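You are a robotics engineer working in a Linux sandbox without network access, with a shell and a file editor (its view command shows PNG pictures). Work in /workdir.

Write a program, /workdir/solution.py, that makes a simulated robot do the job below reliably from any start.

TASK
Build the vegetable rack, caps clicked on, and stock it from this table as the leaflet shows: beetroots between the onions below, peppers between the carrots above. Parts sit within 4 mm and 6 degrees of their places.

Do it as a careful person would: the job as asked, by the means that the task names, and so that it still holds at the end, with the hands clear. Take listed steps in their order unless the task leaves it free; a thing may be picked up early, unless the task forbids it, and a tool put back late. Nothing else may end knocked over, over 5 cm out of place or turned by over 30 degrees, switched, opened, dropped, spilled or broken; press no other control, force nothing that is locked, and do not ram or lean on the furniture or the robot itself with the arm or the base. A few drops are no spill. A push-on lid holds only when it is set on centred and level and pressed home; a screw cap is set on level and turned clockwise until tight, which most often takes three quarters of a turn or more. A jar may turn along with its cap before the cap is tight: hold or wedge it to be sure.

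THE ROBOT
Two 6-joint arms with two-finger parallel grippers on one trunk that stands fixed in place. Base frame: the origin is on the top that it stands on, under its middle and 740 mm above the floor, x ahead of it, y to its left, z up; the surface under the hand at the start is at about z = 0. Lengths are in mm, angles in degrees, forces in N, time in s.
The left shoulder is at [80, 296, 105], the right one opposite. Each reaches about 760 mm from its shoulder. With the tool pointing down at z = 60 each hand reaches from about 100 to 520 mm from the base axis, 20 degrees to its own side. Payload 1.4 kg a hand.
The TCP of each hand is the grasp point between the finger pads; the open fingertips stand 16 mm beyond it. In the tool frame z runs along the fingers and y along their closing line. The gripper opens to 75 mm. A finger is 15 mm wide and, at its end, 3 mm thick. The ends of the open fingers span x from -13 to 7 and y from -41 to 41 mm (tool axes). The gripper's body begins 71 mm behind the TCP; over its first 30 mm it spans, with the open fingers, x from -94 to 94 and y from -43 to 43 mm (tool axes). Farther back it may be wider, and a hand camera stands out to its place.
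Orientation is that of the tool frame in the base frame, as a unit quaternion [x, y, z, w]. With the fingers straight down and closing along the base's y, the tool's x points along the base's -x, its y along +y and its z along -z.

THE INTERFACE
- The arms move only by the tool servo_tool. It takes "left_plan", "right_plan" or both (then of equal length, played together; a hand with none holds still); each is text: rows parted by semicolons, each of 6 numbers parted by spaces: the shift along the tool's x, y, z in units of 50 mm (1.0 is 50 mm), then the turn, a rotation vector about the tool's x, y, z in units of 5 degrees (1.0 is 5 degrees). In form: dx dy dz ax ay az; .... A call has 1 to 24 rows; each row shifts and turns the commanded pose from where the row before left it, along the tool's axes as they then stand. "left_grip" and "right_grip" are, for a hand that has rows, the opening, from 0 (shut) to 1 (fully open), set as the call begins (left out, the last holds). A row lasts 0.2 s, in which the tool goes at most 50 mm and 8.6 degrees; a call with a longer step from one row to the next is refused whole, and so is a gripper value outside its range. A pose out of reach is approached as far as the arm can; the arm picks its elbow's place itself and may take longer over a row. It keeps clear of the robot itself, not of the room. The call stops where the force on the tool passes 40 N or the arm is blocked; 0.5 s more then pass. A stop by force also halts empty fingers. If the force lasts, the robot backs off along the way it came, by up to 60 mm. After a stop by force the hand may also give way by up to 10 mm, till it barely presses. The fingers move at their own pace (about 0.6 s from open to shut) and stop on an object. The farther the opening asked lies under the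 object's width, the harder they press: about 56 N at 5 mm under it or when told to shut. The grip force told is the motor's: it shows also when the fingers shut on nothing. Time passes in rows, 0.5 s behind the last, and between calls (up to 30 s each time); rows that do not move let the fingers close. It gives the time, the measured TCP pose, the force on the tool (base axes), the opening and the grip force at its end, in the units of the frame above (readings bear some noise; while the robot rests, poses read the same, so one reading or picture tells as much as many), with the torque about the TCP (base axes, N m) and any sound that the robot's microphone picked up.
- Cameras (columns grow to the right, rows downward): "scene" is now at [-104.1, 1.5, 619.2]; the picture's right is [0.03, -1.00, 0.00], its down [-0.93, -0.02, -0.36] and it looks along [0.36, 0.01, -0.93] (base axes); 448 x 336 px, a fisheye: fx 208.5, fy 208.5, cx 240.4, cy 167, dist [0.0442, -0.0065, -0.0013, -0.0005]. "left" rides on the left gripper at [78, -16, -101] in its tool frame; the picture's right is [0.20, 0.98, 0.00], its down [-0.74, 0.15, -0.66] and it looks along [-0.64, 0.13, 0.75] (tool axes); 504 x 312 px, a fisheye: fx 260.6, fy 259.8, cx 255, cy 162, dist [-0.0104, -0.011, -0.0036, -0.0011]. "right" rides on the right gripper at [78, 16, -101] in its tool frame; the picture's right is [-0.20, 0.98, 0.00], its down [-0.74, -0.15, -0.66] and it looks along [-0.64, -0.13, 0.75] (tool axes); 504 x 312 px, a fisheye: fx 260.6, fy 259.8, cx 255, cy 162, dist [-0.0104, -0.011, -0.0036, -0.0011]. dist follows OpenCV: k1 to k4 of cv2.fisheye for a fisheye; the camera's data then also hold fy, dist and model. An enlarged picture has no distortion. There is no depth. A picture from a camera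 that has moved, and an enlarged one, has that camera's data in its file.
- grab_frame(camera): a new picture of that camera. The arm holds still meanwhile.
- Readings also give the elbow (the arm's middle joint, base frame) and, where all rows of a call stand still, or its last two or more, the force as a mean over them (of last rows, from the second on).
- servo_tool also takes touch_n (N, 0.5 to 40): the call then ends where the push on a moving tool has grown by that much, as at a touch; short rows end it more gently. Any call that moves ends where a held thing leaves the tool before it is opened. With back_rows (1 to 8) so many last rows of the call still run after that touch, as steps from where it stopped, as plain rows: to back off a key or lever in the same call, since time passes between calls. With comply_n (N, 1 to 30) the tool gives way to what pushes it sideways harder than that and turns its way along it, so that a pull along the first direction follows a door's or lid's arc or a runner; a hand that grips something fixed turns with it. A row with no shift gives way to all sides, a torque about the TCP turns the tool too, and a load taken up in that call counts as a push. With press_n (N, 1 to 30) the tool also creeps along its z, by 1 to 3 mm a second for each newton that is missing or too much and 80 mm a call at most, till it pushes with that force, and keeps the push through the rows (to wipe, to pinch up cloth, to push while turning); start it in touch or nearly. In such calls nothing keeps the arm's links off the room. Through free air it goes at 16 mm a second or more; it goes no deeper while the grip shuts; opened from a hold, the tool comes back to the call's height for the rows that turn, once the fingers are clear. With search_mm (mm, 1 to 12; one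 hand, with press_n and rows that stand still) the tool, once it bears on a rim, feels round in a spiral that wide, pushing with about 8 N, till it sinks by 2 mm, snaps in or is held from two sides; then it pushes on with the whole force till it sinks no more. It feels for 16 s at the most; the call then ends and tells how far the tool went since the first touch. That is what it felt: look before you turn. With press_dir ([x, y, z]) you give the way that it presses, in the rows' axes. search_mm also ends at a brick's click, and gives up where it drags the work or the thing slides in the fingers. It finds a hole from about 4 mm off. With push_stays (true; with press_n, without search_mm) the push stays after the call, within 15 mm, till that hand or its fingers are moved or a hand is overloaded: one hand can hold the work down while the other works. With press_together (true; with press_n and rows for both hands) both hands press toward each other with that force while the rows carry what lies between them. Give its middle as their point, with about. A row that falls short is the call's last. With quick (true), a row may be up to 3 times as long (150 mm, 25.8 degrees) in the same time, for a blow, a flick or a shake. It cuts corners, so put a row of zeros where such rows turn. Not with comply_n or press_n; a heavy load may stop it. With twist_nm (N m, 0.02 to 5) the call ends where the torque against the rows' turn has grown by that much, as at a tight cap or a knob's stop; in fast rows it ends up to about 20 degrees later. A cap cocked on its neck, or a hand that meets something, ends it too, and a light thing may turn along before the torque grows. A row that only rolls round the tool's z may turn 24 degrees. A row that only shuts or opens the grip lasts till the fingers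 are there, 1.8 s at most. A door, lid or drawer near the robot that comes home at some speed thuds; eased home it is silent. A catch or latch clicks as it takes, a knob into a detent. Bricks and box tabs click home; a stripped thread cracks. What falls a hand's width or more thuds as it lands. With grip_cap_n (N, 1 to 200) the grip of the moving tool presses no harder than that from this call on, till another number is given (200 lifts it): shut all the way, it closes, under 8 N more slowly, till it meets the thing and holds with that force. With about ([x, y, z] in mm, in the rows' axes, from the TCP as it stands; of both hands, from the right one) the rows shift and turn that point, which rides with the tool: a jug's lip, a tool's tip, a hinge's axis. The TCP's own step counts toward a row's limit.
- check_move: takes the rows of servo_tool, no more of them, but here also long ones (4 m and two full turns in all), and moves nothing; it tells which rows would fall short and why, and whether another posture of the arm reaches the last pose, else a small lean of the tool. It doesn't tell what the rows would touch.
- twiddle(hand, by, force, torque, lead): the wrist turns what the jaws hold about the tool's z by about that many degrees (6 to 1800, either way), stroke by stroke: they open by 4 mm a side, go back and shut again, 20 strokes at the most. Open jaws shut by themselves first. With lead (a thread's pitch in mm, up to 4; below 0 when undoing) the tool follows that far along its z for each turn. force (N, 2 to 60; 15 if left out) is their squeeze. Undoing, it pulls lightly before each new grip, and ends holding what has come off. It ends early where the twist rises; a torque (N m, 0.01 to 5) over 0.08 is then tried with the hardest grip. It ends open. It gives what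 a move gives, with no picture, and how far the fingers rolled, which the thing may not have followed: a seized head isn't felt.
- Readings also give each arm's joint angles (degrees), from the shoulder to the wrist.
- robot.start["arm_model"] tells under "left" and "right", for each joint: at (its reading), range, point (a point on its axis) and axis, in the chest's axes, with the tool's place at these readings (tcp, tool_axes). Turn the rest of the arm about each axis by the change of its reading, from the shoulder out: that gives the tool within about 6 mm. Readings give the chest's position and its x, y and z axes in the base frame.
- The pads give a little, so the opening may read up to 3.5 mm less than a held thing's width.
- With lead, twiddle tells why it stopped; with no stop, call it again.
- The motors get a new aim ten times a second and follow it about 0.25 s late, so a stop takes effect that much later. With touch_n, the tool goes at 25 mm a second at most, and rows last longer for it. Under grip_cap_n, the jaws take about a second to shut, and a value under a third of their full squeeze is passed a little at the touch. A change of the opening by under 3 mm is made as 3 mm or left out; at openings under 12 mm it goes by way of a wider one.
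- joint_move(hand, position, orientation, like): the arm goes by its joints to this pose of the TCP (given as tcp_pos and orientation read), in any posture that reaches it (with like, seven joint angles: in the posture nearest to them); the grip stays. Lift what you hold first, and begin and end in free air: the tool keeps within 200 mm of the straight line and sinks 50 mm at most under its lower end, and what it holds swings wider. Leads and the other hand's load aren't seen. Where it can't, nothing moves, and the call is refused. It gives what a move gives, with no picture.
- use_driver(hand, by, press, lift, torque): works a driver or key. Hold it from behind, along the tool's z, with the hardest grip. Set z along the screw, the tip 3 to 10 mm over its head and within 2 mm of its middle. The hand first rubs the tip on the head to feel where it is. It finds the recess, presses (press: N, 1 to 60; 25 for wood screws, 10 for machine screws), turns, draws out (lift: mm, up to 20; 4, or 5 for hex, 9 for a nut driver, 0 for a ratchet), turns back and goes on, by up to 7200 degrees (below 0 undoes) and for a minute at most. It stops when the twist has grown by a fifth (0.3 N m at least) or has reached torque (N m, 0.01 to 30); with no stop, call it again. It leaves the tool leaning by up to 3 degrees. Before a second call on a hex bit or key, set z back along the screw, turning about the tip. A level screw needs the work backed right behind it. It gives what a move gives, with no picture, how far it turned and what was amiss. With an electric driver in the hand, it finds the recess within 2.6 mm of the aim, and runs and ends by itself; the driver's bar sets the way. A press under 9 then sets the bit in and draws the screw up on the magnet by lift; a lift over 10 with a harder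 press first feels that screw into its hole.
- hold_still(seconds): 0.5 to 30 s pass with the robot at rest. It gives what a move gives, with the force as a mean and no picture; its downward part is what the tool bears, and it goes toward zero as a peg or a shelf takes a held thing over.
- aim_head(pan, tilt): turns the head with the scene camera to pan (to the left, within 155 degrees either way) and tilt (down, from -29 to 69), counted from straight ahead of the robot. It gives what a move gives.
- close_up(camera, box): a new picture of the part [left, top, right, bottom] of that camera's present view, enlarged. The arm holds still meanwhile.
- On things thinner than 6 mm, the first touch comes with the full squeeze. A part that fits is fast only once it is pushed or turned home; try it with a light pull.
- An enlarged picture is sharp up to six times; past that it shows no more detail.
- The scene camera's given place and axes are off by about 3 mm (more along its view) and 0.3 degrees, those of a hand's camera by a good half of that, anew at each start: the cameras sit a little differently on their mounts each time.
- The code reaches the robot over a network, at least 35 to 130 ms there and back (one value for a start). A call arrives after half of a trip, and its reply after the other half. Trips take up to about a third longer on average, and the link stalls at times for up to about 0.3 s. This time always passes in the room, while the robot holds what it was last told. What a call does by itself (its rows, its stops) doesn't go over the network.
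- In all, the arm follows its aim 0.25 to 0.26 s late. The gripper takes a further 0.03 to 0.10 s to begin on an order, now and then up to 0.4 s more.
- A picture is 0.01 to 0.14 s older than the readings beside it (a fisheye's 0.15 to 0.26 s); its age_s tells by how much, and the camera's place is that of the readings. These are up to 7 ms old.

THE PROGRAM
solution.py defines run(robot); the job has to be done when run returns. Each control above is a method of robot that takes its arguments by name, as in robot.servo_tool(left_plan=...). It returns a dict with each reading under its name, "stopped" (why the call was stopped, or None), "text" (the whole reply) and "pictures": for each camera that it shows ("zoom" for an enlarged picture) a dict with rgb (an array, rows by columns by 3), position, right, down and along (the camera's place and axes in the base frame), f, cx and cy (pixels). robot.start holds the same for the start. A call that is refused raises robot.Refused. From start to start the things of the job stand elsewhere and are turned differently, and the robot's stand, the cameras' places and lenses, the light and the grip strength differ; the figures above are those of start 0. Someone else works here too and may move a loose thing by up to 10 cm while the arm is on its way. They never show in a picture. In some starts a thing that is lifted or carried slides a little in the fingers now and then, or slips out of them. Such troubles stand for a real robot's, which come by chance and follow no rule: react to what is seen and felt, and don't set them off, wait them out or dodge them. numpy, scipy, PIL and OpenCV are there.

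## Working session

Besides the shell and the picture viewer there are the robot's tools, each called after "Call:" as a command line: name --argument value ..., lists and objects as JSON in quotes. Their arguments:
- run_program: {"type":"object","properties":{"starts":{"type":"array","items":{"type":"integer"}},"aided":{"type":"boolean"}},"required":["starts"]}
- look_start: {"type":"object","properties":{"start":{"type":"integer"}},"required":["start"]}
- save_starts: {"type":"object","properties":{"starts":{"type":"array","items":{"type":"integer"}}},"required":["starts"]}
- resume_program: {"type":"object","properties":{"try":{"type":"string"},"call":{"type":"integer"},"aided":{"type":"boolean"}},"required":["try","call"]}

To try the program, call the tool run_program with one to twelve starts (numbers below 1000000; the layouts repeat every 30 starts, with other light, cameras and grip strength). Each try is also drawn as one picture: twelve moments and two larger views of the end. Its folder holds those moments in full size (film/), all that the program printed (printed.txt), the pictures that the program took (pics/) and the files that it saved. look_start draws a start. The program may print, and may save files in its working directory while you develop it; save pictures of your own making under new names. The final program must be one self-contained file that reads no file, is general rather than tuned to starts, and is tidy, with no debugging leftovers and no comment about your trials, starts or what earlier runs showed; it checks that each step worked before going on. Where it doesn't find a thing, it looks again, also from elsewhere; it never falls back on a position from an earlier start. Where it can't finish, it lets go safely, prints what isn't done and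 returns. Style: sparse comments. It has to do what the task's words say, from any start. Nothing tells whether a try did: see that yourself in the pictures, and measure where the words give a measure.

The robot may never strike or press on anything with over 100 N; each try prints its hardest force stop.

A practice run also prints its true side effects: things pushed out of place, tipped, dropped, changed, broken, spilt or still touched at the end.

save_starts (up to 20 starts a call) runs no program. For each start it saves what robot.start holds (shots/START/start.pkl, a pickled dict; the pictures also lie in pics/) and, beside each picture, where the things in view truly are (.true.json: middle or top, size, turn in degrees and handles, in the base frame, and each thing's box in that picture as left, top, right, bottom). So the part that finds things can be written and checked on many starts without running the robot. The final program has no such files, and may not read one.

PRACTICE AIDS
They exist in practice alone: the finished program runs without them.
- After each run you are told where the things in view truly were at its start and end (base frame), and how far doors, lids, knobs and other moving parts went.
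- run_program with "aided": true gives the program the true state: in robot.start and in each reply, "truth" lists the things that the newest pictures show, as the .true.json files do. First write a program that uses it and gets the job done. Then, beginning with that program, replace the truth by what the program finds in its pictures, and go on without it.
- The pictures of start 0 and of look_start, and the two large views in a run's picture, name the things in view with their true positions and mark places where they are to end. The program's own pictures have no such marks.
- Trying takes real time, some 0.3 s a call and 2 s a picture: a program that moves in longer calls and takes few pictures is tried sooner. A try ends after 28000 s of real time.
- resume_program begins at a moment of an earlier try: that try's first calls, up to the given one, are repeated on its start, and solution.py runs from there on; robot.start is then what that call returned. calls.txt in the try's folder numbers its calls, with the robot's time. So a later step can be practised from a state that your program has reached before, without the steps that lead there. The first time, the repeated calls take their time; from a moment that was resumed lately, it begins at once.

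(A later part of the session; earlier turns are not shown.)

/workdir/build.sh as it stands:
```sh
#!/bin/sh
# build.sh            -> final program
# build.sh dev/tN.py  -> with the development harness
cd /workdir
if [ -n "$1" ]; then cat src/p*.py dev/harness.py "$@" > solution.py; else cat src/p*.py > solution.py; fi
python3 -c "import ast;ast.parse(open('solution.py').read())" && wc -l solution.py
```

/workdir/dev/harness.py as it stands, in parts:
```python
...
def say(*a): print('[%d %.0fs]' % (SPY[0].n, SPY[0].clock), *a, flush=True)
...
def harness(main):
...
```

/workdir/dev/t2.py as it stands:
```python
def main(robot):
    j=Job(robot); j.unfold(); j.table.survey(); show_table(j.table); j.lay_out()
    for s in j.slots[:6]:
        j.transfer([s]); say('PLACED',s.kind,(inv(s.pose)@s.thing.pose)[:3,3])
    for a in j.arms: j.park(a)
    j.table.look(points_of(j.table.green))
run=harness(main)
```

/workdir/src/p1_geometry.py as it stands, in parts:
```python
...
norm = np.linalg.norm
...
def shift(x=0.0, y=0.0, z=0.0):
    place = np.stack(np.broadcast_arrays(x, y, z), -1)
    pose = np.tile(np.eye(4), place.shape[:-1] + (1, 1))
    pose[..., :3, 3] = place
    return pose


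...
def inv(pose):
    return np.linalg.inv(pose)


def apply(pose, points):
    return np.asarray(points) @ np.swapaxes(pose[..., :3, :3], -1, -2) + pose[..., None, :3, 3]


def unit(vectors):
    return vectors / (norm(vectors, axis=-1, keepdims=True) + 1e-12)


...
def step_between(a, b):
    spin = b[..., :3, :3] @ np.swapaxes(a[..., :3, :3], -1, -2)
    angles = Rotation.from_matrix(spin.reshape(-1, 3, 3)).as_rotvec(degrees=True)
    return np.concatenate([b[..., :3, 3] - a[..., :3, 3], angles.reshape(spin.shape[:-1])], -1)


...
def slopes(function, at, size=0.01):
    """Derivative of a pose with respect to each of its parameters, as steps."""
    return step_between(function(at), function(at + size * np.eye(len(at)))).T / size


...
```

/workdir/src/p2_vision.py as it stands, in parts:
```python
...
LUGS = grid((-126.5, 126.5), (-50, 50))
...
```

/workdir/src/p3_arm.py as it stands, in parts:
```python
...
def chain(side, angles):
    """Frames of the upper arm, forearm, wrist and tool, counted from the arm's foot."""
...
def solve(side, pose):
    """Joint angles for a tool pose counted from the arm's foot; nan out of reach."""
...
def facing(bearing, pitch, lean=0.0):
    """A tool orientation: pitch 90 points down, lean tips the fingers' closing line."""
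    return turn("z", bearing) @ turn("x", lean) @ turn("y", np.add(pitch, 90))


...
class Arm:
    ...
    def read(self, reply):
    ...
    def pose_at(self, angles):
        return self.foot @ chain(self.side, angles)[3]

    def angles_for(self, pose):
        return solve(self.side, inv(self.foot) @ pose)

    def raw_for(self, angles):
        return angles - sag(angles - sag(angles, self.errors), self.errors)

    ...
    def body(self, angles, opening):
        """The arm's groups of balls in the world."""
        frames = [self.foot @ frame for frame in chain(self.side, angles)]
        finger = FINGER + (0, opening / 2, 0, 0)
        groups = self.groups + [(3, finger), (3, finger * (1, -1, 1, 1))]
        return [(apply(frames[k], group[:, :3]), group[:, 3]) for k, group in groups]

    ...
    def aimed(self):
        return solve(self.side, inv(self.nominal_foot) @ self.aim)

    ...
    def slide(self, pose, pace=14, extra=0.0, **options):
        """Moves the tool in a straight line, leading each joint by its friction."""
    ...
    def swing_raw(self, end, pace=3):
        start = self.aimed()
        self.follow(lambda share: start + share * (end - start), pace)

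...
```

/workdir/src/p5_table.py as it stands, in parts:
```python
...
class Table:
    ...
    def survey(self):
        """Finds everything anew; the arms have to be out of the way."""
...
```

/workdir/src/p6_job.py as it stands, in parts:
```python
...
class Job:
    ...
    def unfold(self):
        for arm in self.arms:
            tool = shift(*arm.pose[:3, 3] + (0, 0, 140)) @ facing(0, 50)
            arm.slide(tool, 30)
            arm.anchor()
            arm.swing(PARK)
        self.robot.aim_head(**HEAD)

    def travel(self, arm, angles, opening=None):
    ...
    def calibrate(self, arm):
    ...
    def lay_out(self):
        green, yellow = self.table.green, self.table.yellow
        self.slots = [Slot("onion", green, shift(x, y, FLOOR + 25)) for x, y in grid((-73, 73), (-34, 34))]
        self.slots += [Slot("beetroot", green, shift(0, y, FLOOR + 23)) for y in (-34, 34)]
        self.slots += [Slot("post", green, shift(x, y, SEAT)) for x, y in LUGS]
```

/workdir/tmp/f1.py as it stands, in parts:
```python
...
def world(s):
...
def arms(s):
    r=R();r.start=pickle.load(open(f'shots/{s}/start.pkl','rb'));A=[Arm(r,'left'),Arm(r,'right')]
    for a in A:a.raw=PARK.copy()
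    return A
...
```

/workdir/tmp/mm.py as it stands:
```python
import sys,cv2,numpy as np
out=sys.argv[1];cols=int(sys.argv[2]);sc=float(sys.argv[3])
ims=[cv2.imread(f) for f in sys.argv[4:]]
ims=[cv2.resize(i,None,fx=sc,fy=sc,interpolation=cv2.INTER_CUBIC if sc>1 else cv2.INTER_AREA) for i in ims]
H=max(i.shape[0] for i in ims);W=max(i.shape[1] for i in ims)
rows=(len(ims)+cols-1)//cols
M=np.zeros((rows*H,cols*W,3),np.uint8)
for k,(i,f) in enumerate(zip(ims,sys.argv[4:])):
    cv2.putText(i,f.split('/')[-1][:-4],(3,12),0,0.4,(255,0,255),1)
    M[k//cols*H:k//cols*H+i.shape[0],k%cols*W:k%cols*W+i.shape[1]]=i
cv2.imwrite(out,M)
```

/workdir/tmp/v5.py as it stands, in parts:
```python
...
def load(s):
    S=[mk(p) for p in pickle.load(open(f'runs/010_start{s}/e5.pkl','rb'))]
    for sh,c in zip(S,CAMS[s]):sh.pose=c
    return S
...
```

```bash
cd /workdir; cat > tmp/pk.py <<'E'
exec(open('tmp/f1.py').read().split("if __name__")[0])
A=arms(0);P=[]
for s in range(30):
    W,L,room=world(s)
    P+=[t.place+d for t in L if t.kind!='post' for d in((0,0,0),(-25,0,0),(0,-25,20))]+[p for k in('green','yellow') for p in apply(W[k].pose,np.c_[LUGS,[30]*4])]+list(apply(W['holder'].pose,[[-120,0,0],[120,0,0]]))
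P=np.array(P);eye=np.array([-89,-7,633.]);res=[]
for j1 in(0,15,25,35,45):
  for j2,j3,j4 in((-30,75,10),(-25,70,10),(-20,65,15),(-35,85,0),(-15,60,20),(-10,50,25)):
    q=np.array([j1,j2,j3,j4,90,0.]);C=[]
    for a in A:
        for c,r in a.body(q,75):C.append(np.c_[c,r])
    C=np.vstack(C);d=unit(P-eye);v=C[:,:3]-eye;t=d@v.T;gap=np.sqrt(np.maximum((v**2).sum(1)-t**2,0))-C[:,3];gap=np.where(t>0,gap,99).min(1)
    w=chain(1,q)[2][:2,3]
    print(q,'hidden',(gap<3).sum(),'near',(gap<15).sum(),'wrist r',norm(w).round(),A[1].pose_at(q)[:3,3])
E
python3 tmp/pk.py
```

```text
[  0. -30.  75.  10.  90.   0.] hidden 19 near 41 wrist r 79.0 [ 300.9 -300.   651.1]
[  0. -25.  70.  10.  90.   0.] hidden 47 near 72 wrist r 100.0 [ 321.3 -300.   661.7]
[  0. -20.  65.  15.  90.   0.] hidden 78 near 114 wrist r 125.0 [ 350.6 -300.   650.8]
[  0. -35.  85.   0.  90.   0.] hidden 15 near 38 wrist r 74.0 [ 290.1 -300.   645.5]
[  0. -15.  60.  20.  90.   0.] hidden 121 near 161 wrist r 150.0 [ 378.9 -300.   637.3]
[  0. -10.  50.  25.  90.   0.] hidden 173 near 220 wrist r 153.0 [ 382.1 -300.   652.9]
[ 15. -30.  75.  10.  90.   0.] hidden 12 near 39 wrist r 79.0 [ 292.7 -237.7  651.1]
[ 15. -25.  70.  10.  90.   0.] hidden 44 near 69 wrist r 100.0 [ 312.4 -232.4  661.7]
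[ 15. -20.  65.  15.  90.   0.] hidden 74 near 105 wrist r 125.0 [ 340.7 -224.8  650.8]
[ 15. -35.  85.   0.  90.   0.] hidden 7 near 20 wrist r 74.0 [ 282.2 -240.5  645.5]
[ 15. -15.  60.  20.  90.   0.] hidden 116 near 157 wrist r 150.0 [ 368.  -217.5  637.3]
[ 15. -10.  50.  25.  90.   0.] hidden 170 near 215 wrist r 153.0 [ 371.1 -216.6  652.9]
[ 25. -30.  75.  10.  90.   0.] hidden 14 near 45 wrist r 79.0 [ 278.3 -198.2  651.1]
[ 25. -25.  70.  10.  90.   0.] hidden 52 near 72 wrist r 100.0 [ 296.8 -189.6  661.7]
[ 25. -20.  65.  15.  90.   0.] hidden 75 near 105 wrist r 125.0 [ 323.4 -177.2  650.8]
[ 25. -35.  85.   0.  90.   0.] hidden 5 near 23 wrist r 74.0 [ 268.5 -202.8  645.5]
[ 25. -15.  60.  20.  90.   0.] hidden 121 near 158 wrist r 150.0 [ 349.  -165.2  637.3]
[ 25. -10.  50.  25.  90.   0.] hidden 170 near 215 wrist r 153.0 [ 351.9 -163.9  652.9]
[ 35. -30.  75.  10.  90.   0.] hidden 27 near 54 wrist r 79.0 [ 257.3 -161.8  651.1]
[ 35. -25.  70.  10.  90.   0.] hidden 61 near 76 wrist r 100.0 [ 274.1 -150.1  661.7]
[ 35. -20.  65.  15.  90.   0.] hidden 80 near 111 wrist r 125.0 [ 298.1 -133.3  650.8]
[ 35. -35.  85.   0.  90.   0.] hidden 9 near 31 wrist r 74.0 [ 248.4 -168.   645.5]
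[ 35. -15.  60.  20.  90.   0.] hidden 122 near 159 wrist r 150.0 [ 321.2 -117.1  637.3]
[ 35. -10.  50.  25.  90.   0.] hidden 169 near 216 wrist r 153.0 [ 323.8 -115.3  652.9]
[ 45. -30.  75.  10.  90.   0.] hidden 45 near 69 wrist r 79.0 [ 230.3 -129.7  651.1]
[ 45. -25.  70.  10.  90.   0.] hidden 65 near 84 wrist r 100.0 [ 244.8 -115.2  661.7]
[ 45. -20.  65.  15.  90.   0.] hidden 89 near 120 wrist r 125.0 [265.5 -94.5 650.8]
[ 45. -35.  85.   0.  90.   0.] hidden 20 near 44 wrist r 74.0 [ 222.7 -137.3  645.5]
[ 45. -15.  60.  20.  90.   0.] hidden 128 near 166 wrist r 150.0 [285.5 -74.5 637.3]
[ 45. -10.  50.  25.  90.   0.] hidden 171 near 219 wrist r 153.0 [287.7 -72.3 652.9]
```

```bash
cd /workdir; sed -i 's/^PARK = .*/PARK = np.array([22, -38, 93, -2, 90, 0.0])/' src/p3_arm.py; sed -i 's/for j1 in(0,15,25,35,45)/for j1 in(22,)/; s/for j2,j3,j4 in(.*/for j2,j3,j4 in((-38,93,-2),(-42,100,-2),(-45,108,-10)):/' tmp/pk.py; python3 tmp/pk.py; ./build.sh dev/t2.py
```

```text
[ 22. -38.  93.  -2.  90.   0.] hidden 8 near 26 wrist r 83.0 [ 284.5 -209.3  612.2]
[ 22. -42. 100.  -2.  90.   0.] hidden 17 near 38 wrist r 81.0 [ 285.4 -208.9  579.8]
[ 22. -45. 108. -10.  90.   0.] hidden 42 near 70 wrist r 83.0 [ 285.1 -209.1  565.8]
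1511 solution.py
```

Call:
run_program --starts '[0]'

```text
start 0: the program ran to its end; ended at 96 s after 60 calls; force stops 0; side effects: none; picture: runs/013_start0/film.png
truly, at the start (base frame, mm): green basket middle [290.0, -85.0, 31.0], turned -92.0 degrees; yellow basket middle [326.0, 189.0, 31.0], turned 2.0 degrees; rack post middle [225.0, 350.0, 101.0], turned -91.0 degrees; rack post middle [285.0, 348.0, 101.0], turned -91.0 degrees; rack post middle [345.0, 347.0, 101.0], turned -91.0 degrees; rack post middle [405.0, 345.0, 101.0], turned -91.0 degrees; red onion middle [243.0, -306.0, 29.0], turned -94.0 degrees; red onion middle [340.0, -387.0, 29.0], turned 66.0 degrees; red onion middle [328.0, -470.0, 29.0], turned 106.0 degrees; red onion middle [429.0, -401.0, 29.0], turned -174.0 degrees; beetroot middle [237.0, -384.0, 27.0], turned -55.0 degrees; beetroot middle [444.0, -317.0, 27.0], turned 145.0 degrees; green pepper middle [228.0, -470.0, 42.0], turned -15.0 degrees; green pepper middle [344.0, -310.0, 42.0], turned 25.0 degrees; carrot middle [419.0, -58.0, 14.0], turned -90.0 degrees; carrot middle [479.0, -50.0, 14.0], turned 87.0 degrees
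truly, at the end (base frame, mm): green basket middle [290.0, -85.0, 31.0], turned -92.0 degrees; yellow basket middle [326.0, 189.0, 31.0], turned 2.0 degrees; rack post middle [225.0, 350.0, 101.0], turned -91.0 degrees; rack post middle [285.0, 348.0, 101.0], turned -91.0 degrees; rack post middle [345.0, 347.0, 101.0], turned -91.0 degrees; rack post middle [405.0, 345.0, 101.0], turned -91.0 degrees; red onion middle [243.0, -306.0, 29.0], turned -94.0 degrees; red onion middle [340.0, -387.0, 29.0], turned 66.0 degrees; red onion middle [328.0, -470.0, 29.0], turned 106.0 degrees; red onion middle [320.0, -158.0, 29.0], turned -86.0 degrees; beetroot middle [237.0, -384.0, 27.0], turned -55.0 degrees; beetroot middle [444.0, -317.0, 27.0], turned 145.0 degrees; green pepper middle [344.0, -310.0, 42.0], turned 25.0 degrees; carrot middle [419.0, -58.0, 14.0], turned -90.0 degrees; carrot middle [479.0, -50.0, 14.0], turned 87.0 degrees; post cap middle [412.0, -173.0, 9.0], turned -76.0 degrees
.1 0.  0.  0.1]
[41 62s]    fit yellow cam504 m0.84 (326.8 189.6 0.1 h-178.6 t0.1) moved [-0.6 -0.2  0.2  0.1  0.1 -0.1] sd [0.3 0.1 0.2 0.1 0.1 0.1]
[41 62s]    fit yellow cam504 m0.86 (326.4 189.7 0.4 h-178.6 t0.4) moved [-0.4  0.2  0.3  0.3  0.1 -0.1] sd [0.3 0.2 0.2 0.2 0.1 0.1]
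[41 62s]    learn right 6 miss [ 0.4  0.7 -1.1 -0.4 -0.2  0.1] tcp moved [ 0.4  0.1 -0.6] left [ 0.1  0.5 -0.8 -0.3 -0.1  0.1]
[41 62s]    route right 2 0.1s
[44 70s]    fit onion cam504 m0.82 (427.8 -402.9 29.1 h-0.0 t0.2) moved [ 1.5 -4.2  0.1 -0.   0.2 -0. ] sd [1.4 1.7 0.3 0.3 0.3 0. ]
[45 72s]    slide err [-1.5  0.2  0.6 -0.3 -0.1 -0.1] F [1.  0.  1.6] open 74.9
[46 74s]    slide err [-0.7  0.1  0.6 -0.3 -0.1 -0.1] F [-0.3 -1.1  2.3] open 74.9
[46 74s]    settle err [-0.7  0.1  0.6 -0.3 -0.1 -0.1] F [-0.3 -1.1  2.3]
[48 76s]    fingers 0 -> 49.1 21.2
[49 79s]    slide err [ 0.1  0.9 -3.2  0.1  0.2  0.1] F [ 0.2  1.2 -2.4] open 49.1
[49 79s]    route right 3 0.2s
[53 86s]    fit green cam448 m0.78 (291.1 -84.9 0.0 h87.4 t0.0) moved [ 0. -0.  0.  0. -0.  0.] sd [0.4 0.4 0.1 0.  0.  0.1]
[54 86s]    fit green cam504 m0.83 (291.2 -85.3 -0.6 h87.4 t0.1) moved [ 0.2 -0.4 -0.6 -0.1 -0.   0.1] sd [0.2 0.1 0.3 0.1 0.2 0.1]
[54 86s]    fit green cam504 m0.83 (291.3 -85.5 -1.0 h87.4 t0.3) moved [ 0.  -0.2 -0.3 -0.2 -0.  -0. ] sd [0.2 0.2 0.4 0.2 0.2 0.1]
[54 86s]    learn right 7 miss [-0.3 -0.5  0.1  0.3  0.  -0.1] tcp moved [-0.1  0.  -0.1] left [-0.1 -0.4  0.1  0.2  0.  -0.1]
[55 90s]    slide err [-0.5 -0.1 -0.7 -0.1 -0.  -0.2] F [ 0.4 -1.1  1.2] open 49.1
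[55 90s]    settle err [-0.5 -0.1 -0.7 -0.1 -0.  -0.2] F [ 0.4 -1.1  1.2]
[56 91s]    slide err [ 0.6 -0.7  0.7 -0.  -0.1 -0.1] F [-0.4 -0.3  1.9] open 49.1
[58 93s]    fingers 59.6 -> 59.3 0.1
[59 96s]    slide err [ 0.9  0.4 -1.1 -0.   0.  -0.1] F [-0.2 -0.8 -1.8] open 59.3
[60 96s]    fit onion cam504 m0.31 (321.4 -158.4 27.5 h127.3 t0.1) moved [-0.8  1.7 -0.1  0.  -0.  -0. ] sd [1.  1.3 0.3 0.3 0.3 0. ]
Traceback (most recent call last):
  File "solution.py", line 1478, in run
    try: main(spy)
         ~~~~^^^^^
  File "solution.py", line 1508, in main
    j.transfer([s]); say('PLACED',s.kind,(inv(s.pose)@s.thing.pose)[:3,3])
    ~~~~~~~~~~^^^^^
  File "solution.py", line 1421, in transfer
    self.recheck(arm, thing)
    ~~~~~~~~~~~~^^^^^^^^^^^^
  File "solution.py", line 1367, in recheck
    raise Setback(f"the {thing.kind} is not where it was")
<run_path>.Setback: the onion is not where it was

[60 96s] END real 133s
```

```bash
cd /workdir; python3 tmp/mm.py tmp/a.png 2 1 runs/013_start0/f044*.jpg runs/013_start0/f060*.jpg runs/013_start0/f053*.jpg runs/013_start0/f054*.jpg
```

```text
(no output)
```

View /workdir/tmp/a.png

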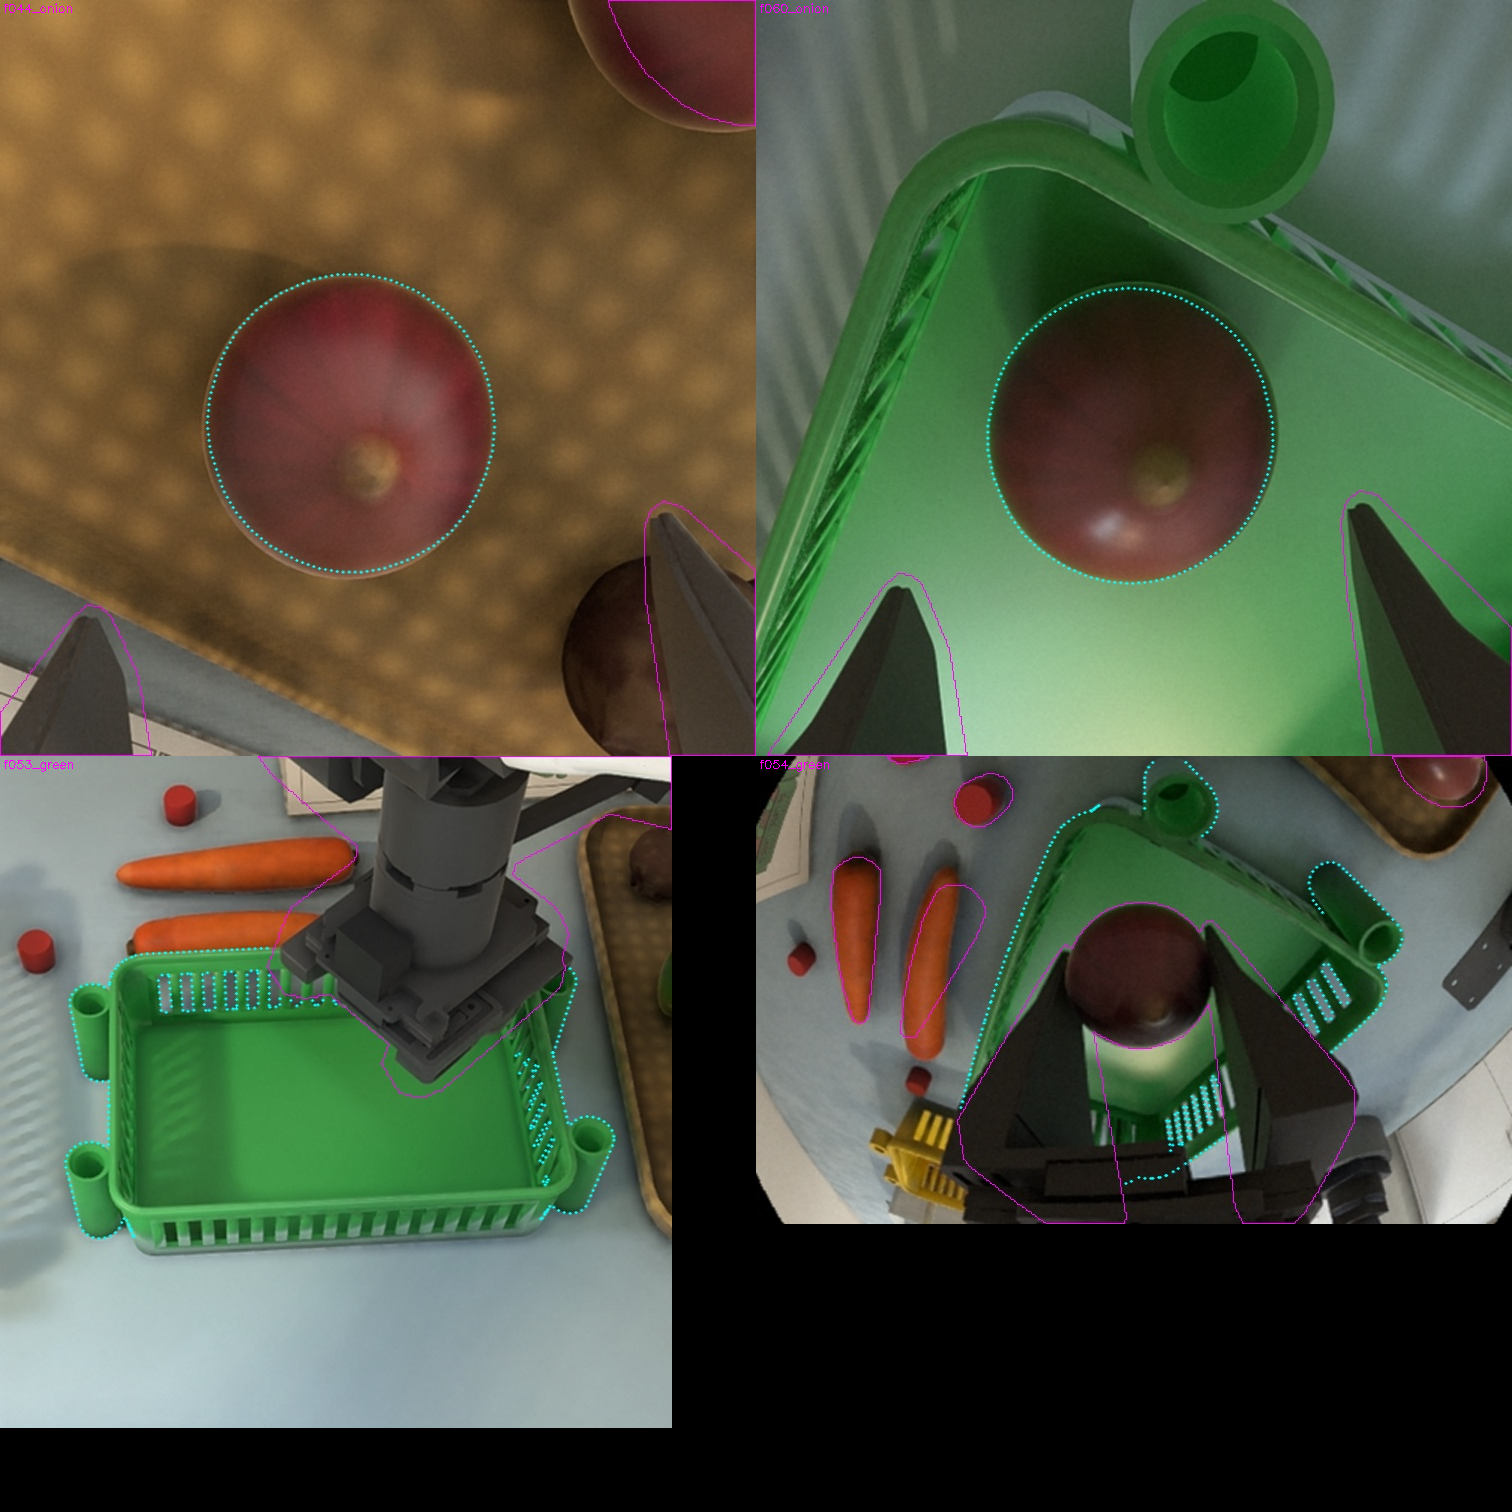

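```bash
cd /workdir; cat > tmp/k1.py <<'E'
import pickle,sys
for f in ('p1_geometry','p2_vision','p3_arm'): exec(open(f'src/{f}.py').read())
np.set_printoptions(precision=2,suppress=True,linewidth=170)
X=[];Y=[]
for run in sys.argv[1:]:
  L=pickle.load(open(f'runs/{run}/log.pkl','rb'))
  for a,b in zip(L,L[1:]):
    if a[1]!='servo_tool' or a[3]['stopped']:continue
    for i,(h,side) in enumerate((('left',1),('right',-1))):
        if h+'_plan' not in a[2]:continue
        r=a[3];q=np.delete(r[h+'_joint angles'],2);c=solve(side,inv(shift(60,300*side))@b[4][i])
        J=slopes(lambda q:chain(side,q)[3],q)
        tau=np.degrees(J[:3].T@np.array(r[h+'_ft_force']))/1000+J[3:].T@np.array(r[h+'_moment'])
        X.append(np.radians(c-q));Y.append(-tau)
X=np.array(X);Y=np.array(Y);print(len(X))
for j in range(6):
    p=np.polyfit(X[:,j],Y[:,j],1);print(j+1,p,np.std(Y[:,j]-np.polyval(p,X[:,j])).round(3),np.degrees(np.abs(X[:,j]).max()).round(2),np.degrees(np.median(np.abs(X[:,j]))).round(2))
print(L[-3][3]['text'])
E
python3 tmp/k1.py 013_start0 011_start0
```

```text
60
1 [26.02  0.04] 0.313 0.52 0.18
2 [-5.06 -0.11] 0.583 1.09 0.57
3 [97.26 -0.08] 0.744 1.27 0.44
4 [-18.51  -0.17] 0.836 1.16 0.39
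5 [ 0.18 -0.02] 0.168 0.82 0.37
6 [7.19 0.  ] 0.131 0.85 0.31
taken
```

```bash
cd /workdir; cat > dev/t3.py <<'E'
def main(robot):
    j=Job(robot); j.unfold(); j.table.survey(); j.lay_out()
    a=j.arms[1]; j.calibrate(a)
    for P,b,p,l in (((150,-40,0),70,55,0),((150,-40,0),40,70,25),((150,-100,0),100,75,-20)):
        T=shift(*P)@facing(b,p,l)@shift(z=-16)
        j.travel(a,a.angles_for(shift(z=40)@T),0)
        a.slide(shift(z=3)@T,8)
        for d in (-4,-10,-18,-26,-18,-8):
            a.swing_raw(a.raw_for(a.angles_for(shift(z=d)@T)))
            say('press',d,step_between(T,a.pose),'dq',np.round(a.aimed()-a.raw,2).tolist(),'F',a.force,a.reply['right_moment'])
        a.swing_raw(a.raw_for(a.angles_for(shift(z=40)@T)),10)
run=harness(main)
E
./build.sh dev/t3.py
```

```text
1516 solution.py
```

Call:
run_program --starts '[0]'

```text
start 0: the program ran to its end; ended at 77 s after 48 calls; force stops 1, the hardest at 48 N; side effects: none; picture: runs/014_start0/film.png
truly, at the start (base frame, mm): green basket middle [290.0, -85.0, 31.0], turned -92.0 degrees; yellow basket middle [326.0, 189.0, 31.0], turned 2.0 degrees; rack post middle [225.0, 350.0, 101.0], turned -91.0 degrees; rack post middle [285.0, 348.0, 101.0], turned -91.0 degrees; rack post middle [345.0, 347.0, 101.0], turned -91.0 degrees; rack post middle [405.0, 345.0, 101.0], turned -91.0 degrees; red onion middle [243.0, -306.0, 29.0], turned -94.0 degrees; red onion middle [340.0, -387.0, 29.0], turned 66.0 degrees; red onion middle [328.0, -470.0, 29.0], turned 106.0 degrees; red onion middle [429.0, -401.0, 29.0], turned -174.0 degrees; beetroot middle [237.0, -384.0, 27.0], turned -55.0 degrees; beetroot middle [444.0, -317.0, 27.0], turned 145.0 degrees;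 green pepper middle [228.0, -470.0, 42.0], turned -15.0 degrees; green pepper middle [344.0, -310.0, 42.0], turned 25.0 degrees; carrot middle [419.0, -58.0, 14.0], turned -90.0 degrees; carrot middle [479.0, -50.0, 14.0], turned 87.0 degrees
truly, at the end (base frame, mm): green basket middle [290.0, -85.0, 31.0], turned -92.0 degrees; yellow basket middle [326.0, 189.0, 31.0], turned 2.0 degrees; rack post middle [225.0, 350.0, 101.0], turned -91.0 degrees; rack post middle [285.0, 348.0, 101.0], turned -91.0 degrees; rack post middle [345.0, 347.0, 101.0], turned -91.0 degrees; rack post middle [405.0, 345.0, 101.0], turned -91.0 degrees; red onion middle [340.0, -387.0, 29.0], turned 66.0 degrees; red onion middle [328.0, -470.0, 29.0], turned 106.0 degrees; red onion middle [429.0, -401.0, 29.0], turned -174.0 degrees; beetroot middle [444.0, -317.0, 27.0], turned 145.0 degrees; green pepper middle [344.0, -310.0, 42.0], turned 25.0 degrees; carrot middle [419.0, -58.0, 14.0], turned -90.0 degrees; carrot middle [479.0, -50.0, 14.0], turned 87.0 degrees; post cap middle [412.0, -173.0, 9.0], turned -76.0 degrees; post cap middle [426.0, 75.0, 9.0], turned -82.0 degrees; post cap middle [457.0, -193.0, 9.0], turned -118.0 degrees
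.1 -0.3 h-178.7 t0.1) moved [ 0.5 -1.1 -0.2 -0.1  0.1 -0.1] sd [0.2 0.2 0.2 0.1 0.1 0.1]
[37 56s]    fit yellow cam504 m0.91 (328.2 188.0 -0.2 h-178.7 t0.2) moved [-0.1 -0.   0.1 -0.1  0.1 -0. ] sd [0.2 0.3 0.3 0.2 0.2 0.2]
[37 56s]    learn right 5 miss [-0.3  0.4 -0.4  0.2 -0.1  0.2] tcp moved [-0.3  0.2  0.2] left [-0.2  0.3 -0.3  0.1 -0.1  0.1]
[37 56s]    route right 2 0.0s
[40 63s]    fit yellow cam448 m0.82 (327.7 189.4 -0.1 h-178.4 t0.0) moved [-0.2  0.2  0.   0.  -0.   0.1] sd [0.4 0.4 0.1 0.  0.  0.1]
[41 63s]    fit yellow cam504 m0.81 (326.8 188.8 -0.2 h-178.6 t0.0) moved [-0.8 -0.6 -0.1  0.   0.  -0.2] sd [0.3 0.2 0.2 0.1 0.1 0.1]
[41 63s]    fit yellow cam504 m0.84 (326.7 188.9 -0.1 h-178.7 t0.2) moved [-0.1  0.1  0.1  0.2  0.  -0.1] sd [0.3 0.2 0.2 0.2 0.1 0.1]
[41 63s]    learn right 6 miss [ 0.8  0.1 -0.2 -0.2 -0.1  0.2] tcp moved [ 0.7 -0.1 -0.4] left [ 0.1  0.  -0.3 -0.2 -0.1  0.2]
[41 63s]    route right 2 0.1s
[44 71s]    slide err [-0.4  0.3  0.6 -0.1 -0.  -0.1] F [-0.4 -1.1  8.3] open 0.0
[45 72s] press -4 [-0.3  0.2  3.4 -0.1 -0.  -0.1] dq [-0.17, 1.06, 1.26, -2.37, -0.21, -0.17] F [-2.4 -4.6 10.7] [-0.09, -0.04, -0.01]
[46 74s] press -10 [-0.2  0.3  3.3  0.1 -0.1 -0.2] dq [-0.16, 2.14, 2.08, -4.13, -0.25, -0.22] F [-3.2 -8.  18.3] [-0.19, 0.04, -0.04]
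[47 76s] press -18 [-0.4 -0.5  0.4 -0.3  0.1 -0.2] dq [-0.11, 3.07, 3.05, -6.42, -0.2, -0.19] F [ -5.2 -13.8  28.1] [-0.14, -0.05, -0.08]
[48 77s] STOPPED stopped in row 4 (right hand): the force on the tool passed its limit at 48 N (the readings are from after the stop); the commanded pose is now the measured one
Traceback (most recent call last):
  File "solution.py", line 1478, in run
    try: main(spy)
         ~~~~^^^^^
  File "solution.py", line 1513, in main
    a.swing_raw(a.raw_for(a.angles_for(shift(z=d)@T)))
    ~~~~~~~~~~~^^^^^^^^^^^^^^^^^^^^^^^^^^^^^^^^^^^^^^^
  File "solution.py", line 745, in swing_raw
    self.follow(lambda share: start + share * (end - start), pace)
    ~~~~~~~~~~~^^^^^^^^^^^^^^^^^^^^^^^^^^^^^^^^^^^^^^^^^^^^^^^^^^^
  File "solution.py", line 699, in follow
    self.play(np.vstack([raws[1:], raws[-1]]), **options)
    ~~~~~~~~~^^^^^^^^^^^^^^^^^^^^^^^^^^^^^^^^^^^^^^^^^^^^
  File "solution.py", line 670, in play
    raise Setback(self.reply["stopped"])
<run_path>.Setback: stopped in row 4 (right hand): the force on the tool passed its limit at 48 N (the readings are from after the stop); the commanded pose is now the measured one

[48 77s] END real 115s
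```

```bash
cd /workdir; cat >> tmp/k1.py <<'E'
print(np.c_[np.degrees(X[-5:]),Y[-5:]]); print(Y[-3:]/X[-3:])
E
python3 tmp/k1.py 014_start0 | tail -9; python3 - <<'E'
import pickle
L=pickle.load(open('/workdir/runs/014_start0/log.pkl','rb'))
for l in L[-5:]: print({k:v for k,v in l[3].items() if 'right' in k or k in('text','stopped') or 'left' not in k})
E
```

```text
head pan, tilt: [-5.9, 56.1]
[[-0.26 -0.79  0.67 -0.5  -0.22 -0.32 -0.24  0.55  1.45  0.77  0.13 -0.07]
 [-0.33  0.5   0.73 -0.55 -0.42 -0.48  0.05  1.87  2.23  0.51 -0.03 -0.05]
 [-0.17  1.03  1.26 -2.38 -0.27 -0.15 -0.21  2.1   1.64 -0.15  0.09 -0.01]
 [-0.16  2.14  2.1  -4.12 -0.27 -0.14 -0.1   3.54  2.82 -0.27  0.07 -0.04]
 [-0.14  3.09  3.01 -6.37 -0.26 -0.23 -0.07  5.41  3.84 -0.62  0.02 -0.04]]
[[ 69.51 116.52  74.66   3.54 -19.25   2.76]
 [ 34.17  94.98  76.74   3.7  -14.83  17.45]
 [ 29.29 100.22  73.04   5.6   -3.64   9.61]]
{'stopped': None, 'text': "clock: 70.9\nleft_tcp_pos: [285.0, 208.5, 614.2]\nleft_orientation: [0.083, 0.438, -0.173, 0.878]\nleft_ft_force: [0.7, 0.0, 1.1]\nleft_moment: [-0.02, 0.03, -0.03]\nleft_opening: 74.9\nleft_grasp_force: 0.1\nleft_joint angles: [22.7, -37.6, 0.0, 92.3, -1.7, 90.7, -0.1]\nleft_elbow: [-70.2, 353.9, 314.1]\nright_tcp_pos: [143.4, -48.5, 17.6]\nright_orientation: [-0.534, 0.792, 0.178, 0.237]\nright_ft_force: [-0.4, -1.1, 8.3]\nright_moment: [-0.06, 0.0, -0.06]\nright_opening: 0.0\nright_grasp_force: 43.0\nright_joint angles: [71.2, -17.3, 0.0, 148.6, 14.2, 90.1, 3.1]\nright_elbow: [41.0, -354.9, 357.0]\nright joints allow a turn about the tool's z of: [120.0, -130.0]\nchest position: [-0.1, -0.1, 105.0]\nchest axes: [[1.0, 0.0, 0.0], [0.0, 1.0, 0.0], [0.0, 0.0, 1.0]]\nhead pan, tilt: [-5.9, 56.1]", 'clock': 70.9, 'right_tcp_pos': [143.4, -48.5, 17.6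], 'right_orientation': [-0.534, 0.792, 0.178, 0.237], 'right_ft_force': [-0.4, -1.1, 8.3], 'right_moment': [-0.06, 0.0, -0.06], 'right_opening': 0.0, 'right_grasp_force': 43.0, 'right_joint angles': [71.2, -17.3, 0.0, 148.6, 14.2, 90.1, 3.1], 'right_elbow': [41.0, -354.9, 357.0], "right joints allow a turn about the tool's z of": [120.0, -130.0], 'chest position': [-0.1, -0.1, 105.0], 'chest axes': [[1.0, 0.0, 0.0], [0.0, 1.0, 0.0], [0.0, 0.0, 1.0]], 'head pan, tilt': [-5.9, 56.1]}
{'stopped': None, 'text': "clock: 72.1\nleft_tcp_pos: [285.0, 208.5, 614.2]\nleft_orientation: [0.083, 0.438, -0.173, 0.878]\nleft_ft_force: [1.0, 0.4, 0.5]\nleft_moment: [-0.04, 0.08, -0.02]\nleft_opening: 74.9\nleft_grasp_force: 0.1\nleft_joint angles: [22.7, -37.6, 0.0, 92.3, -1.7, 90.7, -0.1]\nleft_elbow: [-70.2, 353.9, 314.1]\nright_tcp_pos: [143.3, -48.4, 17.4]\nright_orientation: [-0.534, 0.791, 0.179, 0.237]\nright_ft_force: [-2.4, -4.6, 10.7]\nright_moment: [-0.09, -0.04, -0.01]\nright_opening: 0.0\nright_grasp_force: 43.5\nright_joint angles: [71.2, -17.3, 0.0, 148.7, 14.1, 90.2, 3.1]\nright_elbow: [41.0, -356.0, 357.1]\nright joints allow a turn about the tool's z of: [120.0, -130.0]\nchest position: [-0.1, -0.1, 105.0]\nchest axes: [[1.0, 0.0, 0.0001], [0.0, 1.0, 0.0], [-0.0001, 0.0, 1.0]]\nhead pan, tilt: [-5.9, 56.1]", 'clock': 72.1, 'right_tcp_pos': [143.3, -48.4, 17.4], 'right_orientation': [-0.534, 0.791, 0.179, 0.237], 'right_ft_force': [-2.4, -4.6, 10.7], 'right_moment': [-0.09, -0.04, -0.01], 'right_opening': 0.0, 'right_grasp_force': 43.5, 'right_joint angles': [71.2, -17.3, 0.0, 148.7, 14.1, 90.2, 3.1], 'right_elbow': [41.0, -356.0, 357.1], "right joints allow a turn about the tool's z of": [120.0, -130.0], 'chest position': [-0.1, -0.1, 105.0], 'chest axes': [[1.0, 0.0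, 0.0001], [0.0, 1.0, 0.0], [-0.0001, 0.0, 1.0]], 'head pan, tilt': [-5.9, 56.1]}
{'stopped': None, 'text': "clock: 73.7\nleft_tcp_pos: [285.0, 208.5, 614.2]\nleft_orientation: [0.083, 0.438, -0.173, 0.878]\nleft_ft_force: [-0.1, 0.4, 1.9]\nleft_moment: [0.0, 0.03, -0.04]\nleft_opening: 74.9\nleft_grasp_force: 0.0\nleft_joint angles: [22.7, -37.6, 0.0, 92.3, -1.7, 90.7, -0.1]\nleft_elbow: [-70.2, 353.9, 314.1]\nright_tcp_pos: [143.5, -48.6, 17.1]\nright_orientation: [-0.533, 0.792, 0.179, 0.238]\nright_ft_force: [-3.2, -8.0, 18.3]\nright_moment: [-0.19, 0.04, -0.04]\nright_opening: 0.0\nright_grasp_force: 43.5\nright_joint angles: [71.2, -17.4, 0.0, 148.8, 13.9, 90.2, 3.1]\nright_elbow: [41.0, -356.0, 357.1]\nright joints allow a turn about the tool's z of: [120.0, -130.0]\nchest position: [-0.1, -0.1, 105.0]\nchest axes: [[1.0, 0.0, 0.0001], [0.0, 1.0, 0.0], [-0.0001, 0.0, 1.0]]\nhead pan, tilt: [-5.9, 56.1]", 'clock': 73.7, 'right_tcp_pos': [143.5, -48.6, 17.1], 'right_orientation': [-0.533, 0.792, 0.179, 0.238], 'right_ft_force': [-3.2, -8.0, 18.3], 'right_moment': [-0.19, 0.04, -0.04], 'right_opening': 0.0, 'right_grasp_force': 43.5, 'right_joint angles': [71.2, -17.4, 0.0, 148.8, 13.9, 90.2, 3.1], 'right_elbow': [41.0, -356.0, 357.1], "right joints allow a turn about the tool's z of": [120.0, -130.0], 'chest position': [-0.1, -0.1, 105.0], 'chest axes': [[1.0, 0.0, 0.0001], [0.0, 1.0, 0.0], [-0.0001, 0.0, 1.0]], 'head pan, tilt': [-5.9, 56.1]}
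{'stopped': None, 'text': "clock: 75.5\nleft_tcp_pos: [285.0, 208.5, 614.2]\nleft_orientation: [0.083, 0.438, -0.173, 0.878]\nleft_ft_force: [1.1, 1.1, 1.0]\nleft_moment: [0.0, 0.07, 0.0]\nleft_opening: 74.9\nleft_grasp_force: 0.0\nleft_joint angles: [22.7, -37.6, 0.0, 92.3, -1.7, 90.7, -0.1]\nleft_elbow: [-70.2, 353.9, 314.1]\nright_tcp_pos: [143.4, -49.3, 14.3]\nright_orientation: [-0.534, 0.792, 0.177, 0.235]\nright_ft_force: [-5.2, -13.8, 28.1]\nright_moment: [-0.14, -0.05, -0.08]\nright_opening: 0.0\nright_grasp_force: 42.9\nright_joint angles: [71.2, -16.9, 0.0, 149.1, 13.5, 90.2, 3.2]\nright_elbow: [42.0, -353.8, 358.0]\nright joints allow a turn about the tool's z of: [120.0, -130.0]\nchest position: [-0.1, -0.1, 105.0]\nchest axes: [[1.0, 0.0, 0.0001], [0.0, 1.0, -0.0001], [-0.0001, 0.0001, 1.0]]\nhead pan, tilt: [-5.9, 56.1]", 'clock': 75.5, 'right_tcp_pos': [143.4, -49.3, 14.3], 'right_orientation': [-0.534, 0.792, 0.177, 0.235], 'right_ft_force': [-5.2, -13.8, 28.1], 'right_moment': [-0.14, -0.05, -0.08], 'right_opening': 0.0, 'right_grasp_force': 42.9, 'right_joint angles': [71.2, -16.9, 0.0, 149.1, 13.5, 90.2, 3.2], 'right_elbow': [42.0, -353.8, 358.0], "right joints allow a turn about the tool's z of": [120.0, -130.0], 'chest position': [-0.1, -0.1, 105.0], 'chest axes': [[1.0, 0.0, 0.0001], [0.0, 1.0, -0.0001], [-0.0001, 0.0001, 1.0]], 'head pan, tilt': [-5.9, 56.1]}
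{'stopped': 'stopped in row 4 (right hand): the force on the tool passed its limit at 48 N (the readings are from after the stop); the commanded pose is now the measured one', 'text': "clock: 76.8\nleft_tcp_pos: [285.7, 208.0, 613.7]\nleft_orientation: [0.083, 0.44, -0.172, 0.877]\nleft_ft_force: [0.1, -0.1, 0.2]\nleft_moment: [-0.02, 0.0, -0.01]\nleft_opening: 74.9\nleft_grasp_force: 0.1\nleft_joint angles: [22.6, -37.4, 0.0, 92.3, -1.7, 90.7, -0.1]\nleft_elbow: [-70.0, 354.1, 315.3]\nright_tcp_pos: [142.6, -51.2, 17.6]\nright_orientation: [-0.535, 0.792, 0.177, 0.234]\nright_ft_force: [-1.1, -2.3, 2.6]\nright_moment: [-0.06, 0.03, -0.05]\nright_opening: 0.4\nright_grasp_force: 1.5\nright_joint angles: [71.1, -17.7, 0.0, 148.7, 15.0, 90.0, 3.1]\nright_elbow: [40.0, -356.9, 355.8]\nright joints allow a turn about the tool's z of: [120.0, -130.0]\nchest position: [-0.1, -0.1, 105.0]\nchest axes: [[1.0, 0.0, 0.0], [0.0, 1.0, 0.0], [0.0, 0.0, 1.0]]\nhead pan, tilt: [-5.9, 56.1]\nstops so far: 1, the hardest at 48 N\nstopped in row 4 (right hand): the force on the tool passed its limit at 48 N (the readings are from after the stop); the commanded pose is now the measured one", 'clock': 76.8, 'right_tcp_pos': [142.6, -51.2, 17.6], 'right_orientation': [-0.535, 0.792, 0.177, 0.234], 'right_ft_force': [-1.1, -2.3, 2.6], 'right_moment': [-0.06, 0.03, -0.05], 'right_opening': 0.4, 'right_grasp_force': 1.5, 'right_joint angles': [71.1, -17.7, 0.0, 148.7, 15.0, 90.0, 3.1], 'right_elbow': [40.0, -356.9, 355.8], "right joints allow a turn about the tool's z of": [120.0, -130.0], 'chest position': [-0.1, -0.1, 105.0], 'chest axes': [[1.0, 0.0, 0.0], [0.0, 1.0, 0.0], [0.0, 0.0, 1.0]], 'head pan, tilt': [-5.9, 56.1], 'stops so far': '1, the hardest at 48 N', 'stopped in row 4 (right hand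)': 'the force on the tool passed its limit at 48 N (the readings are from after the stop); the commanded pose is now the measured one'}
```

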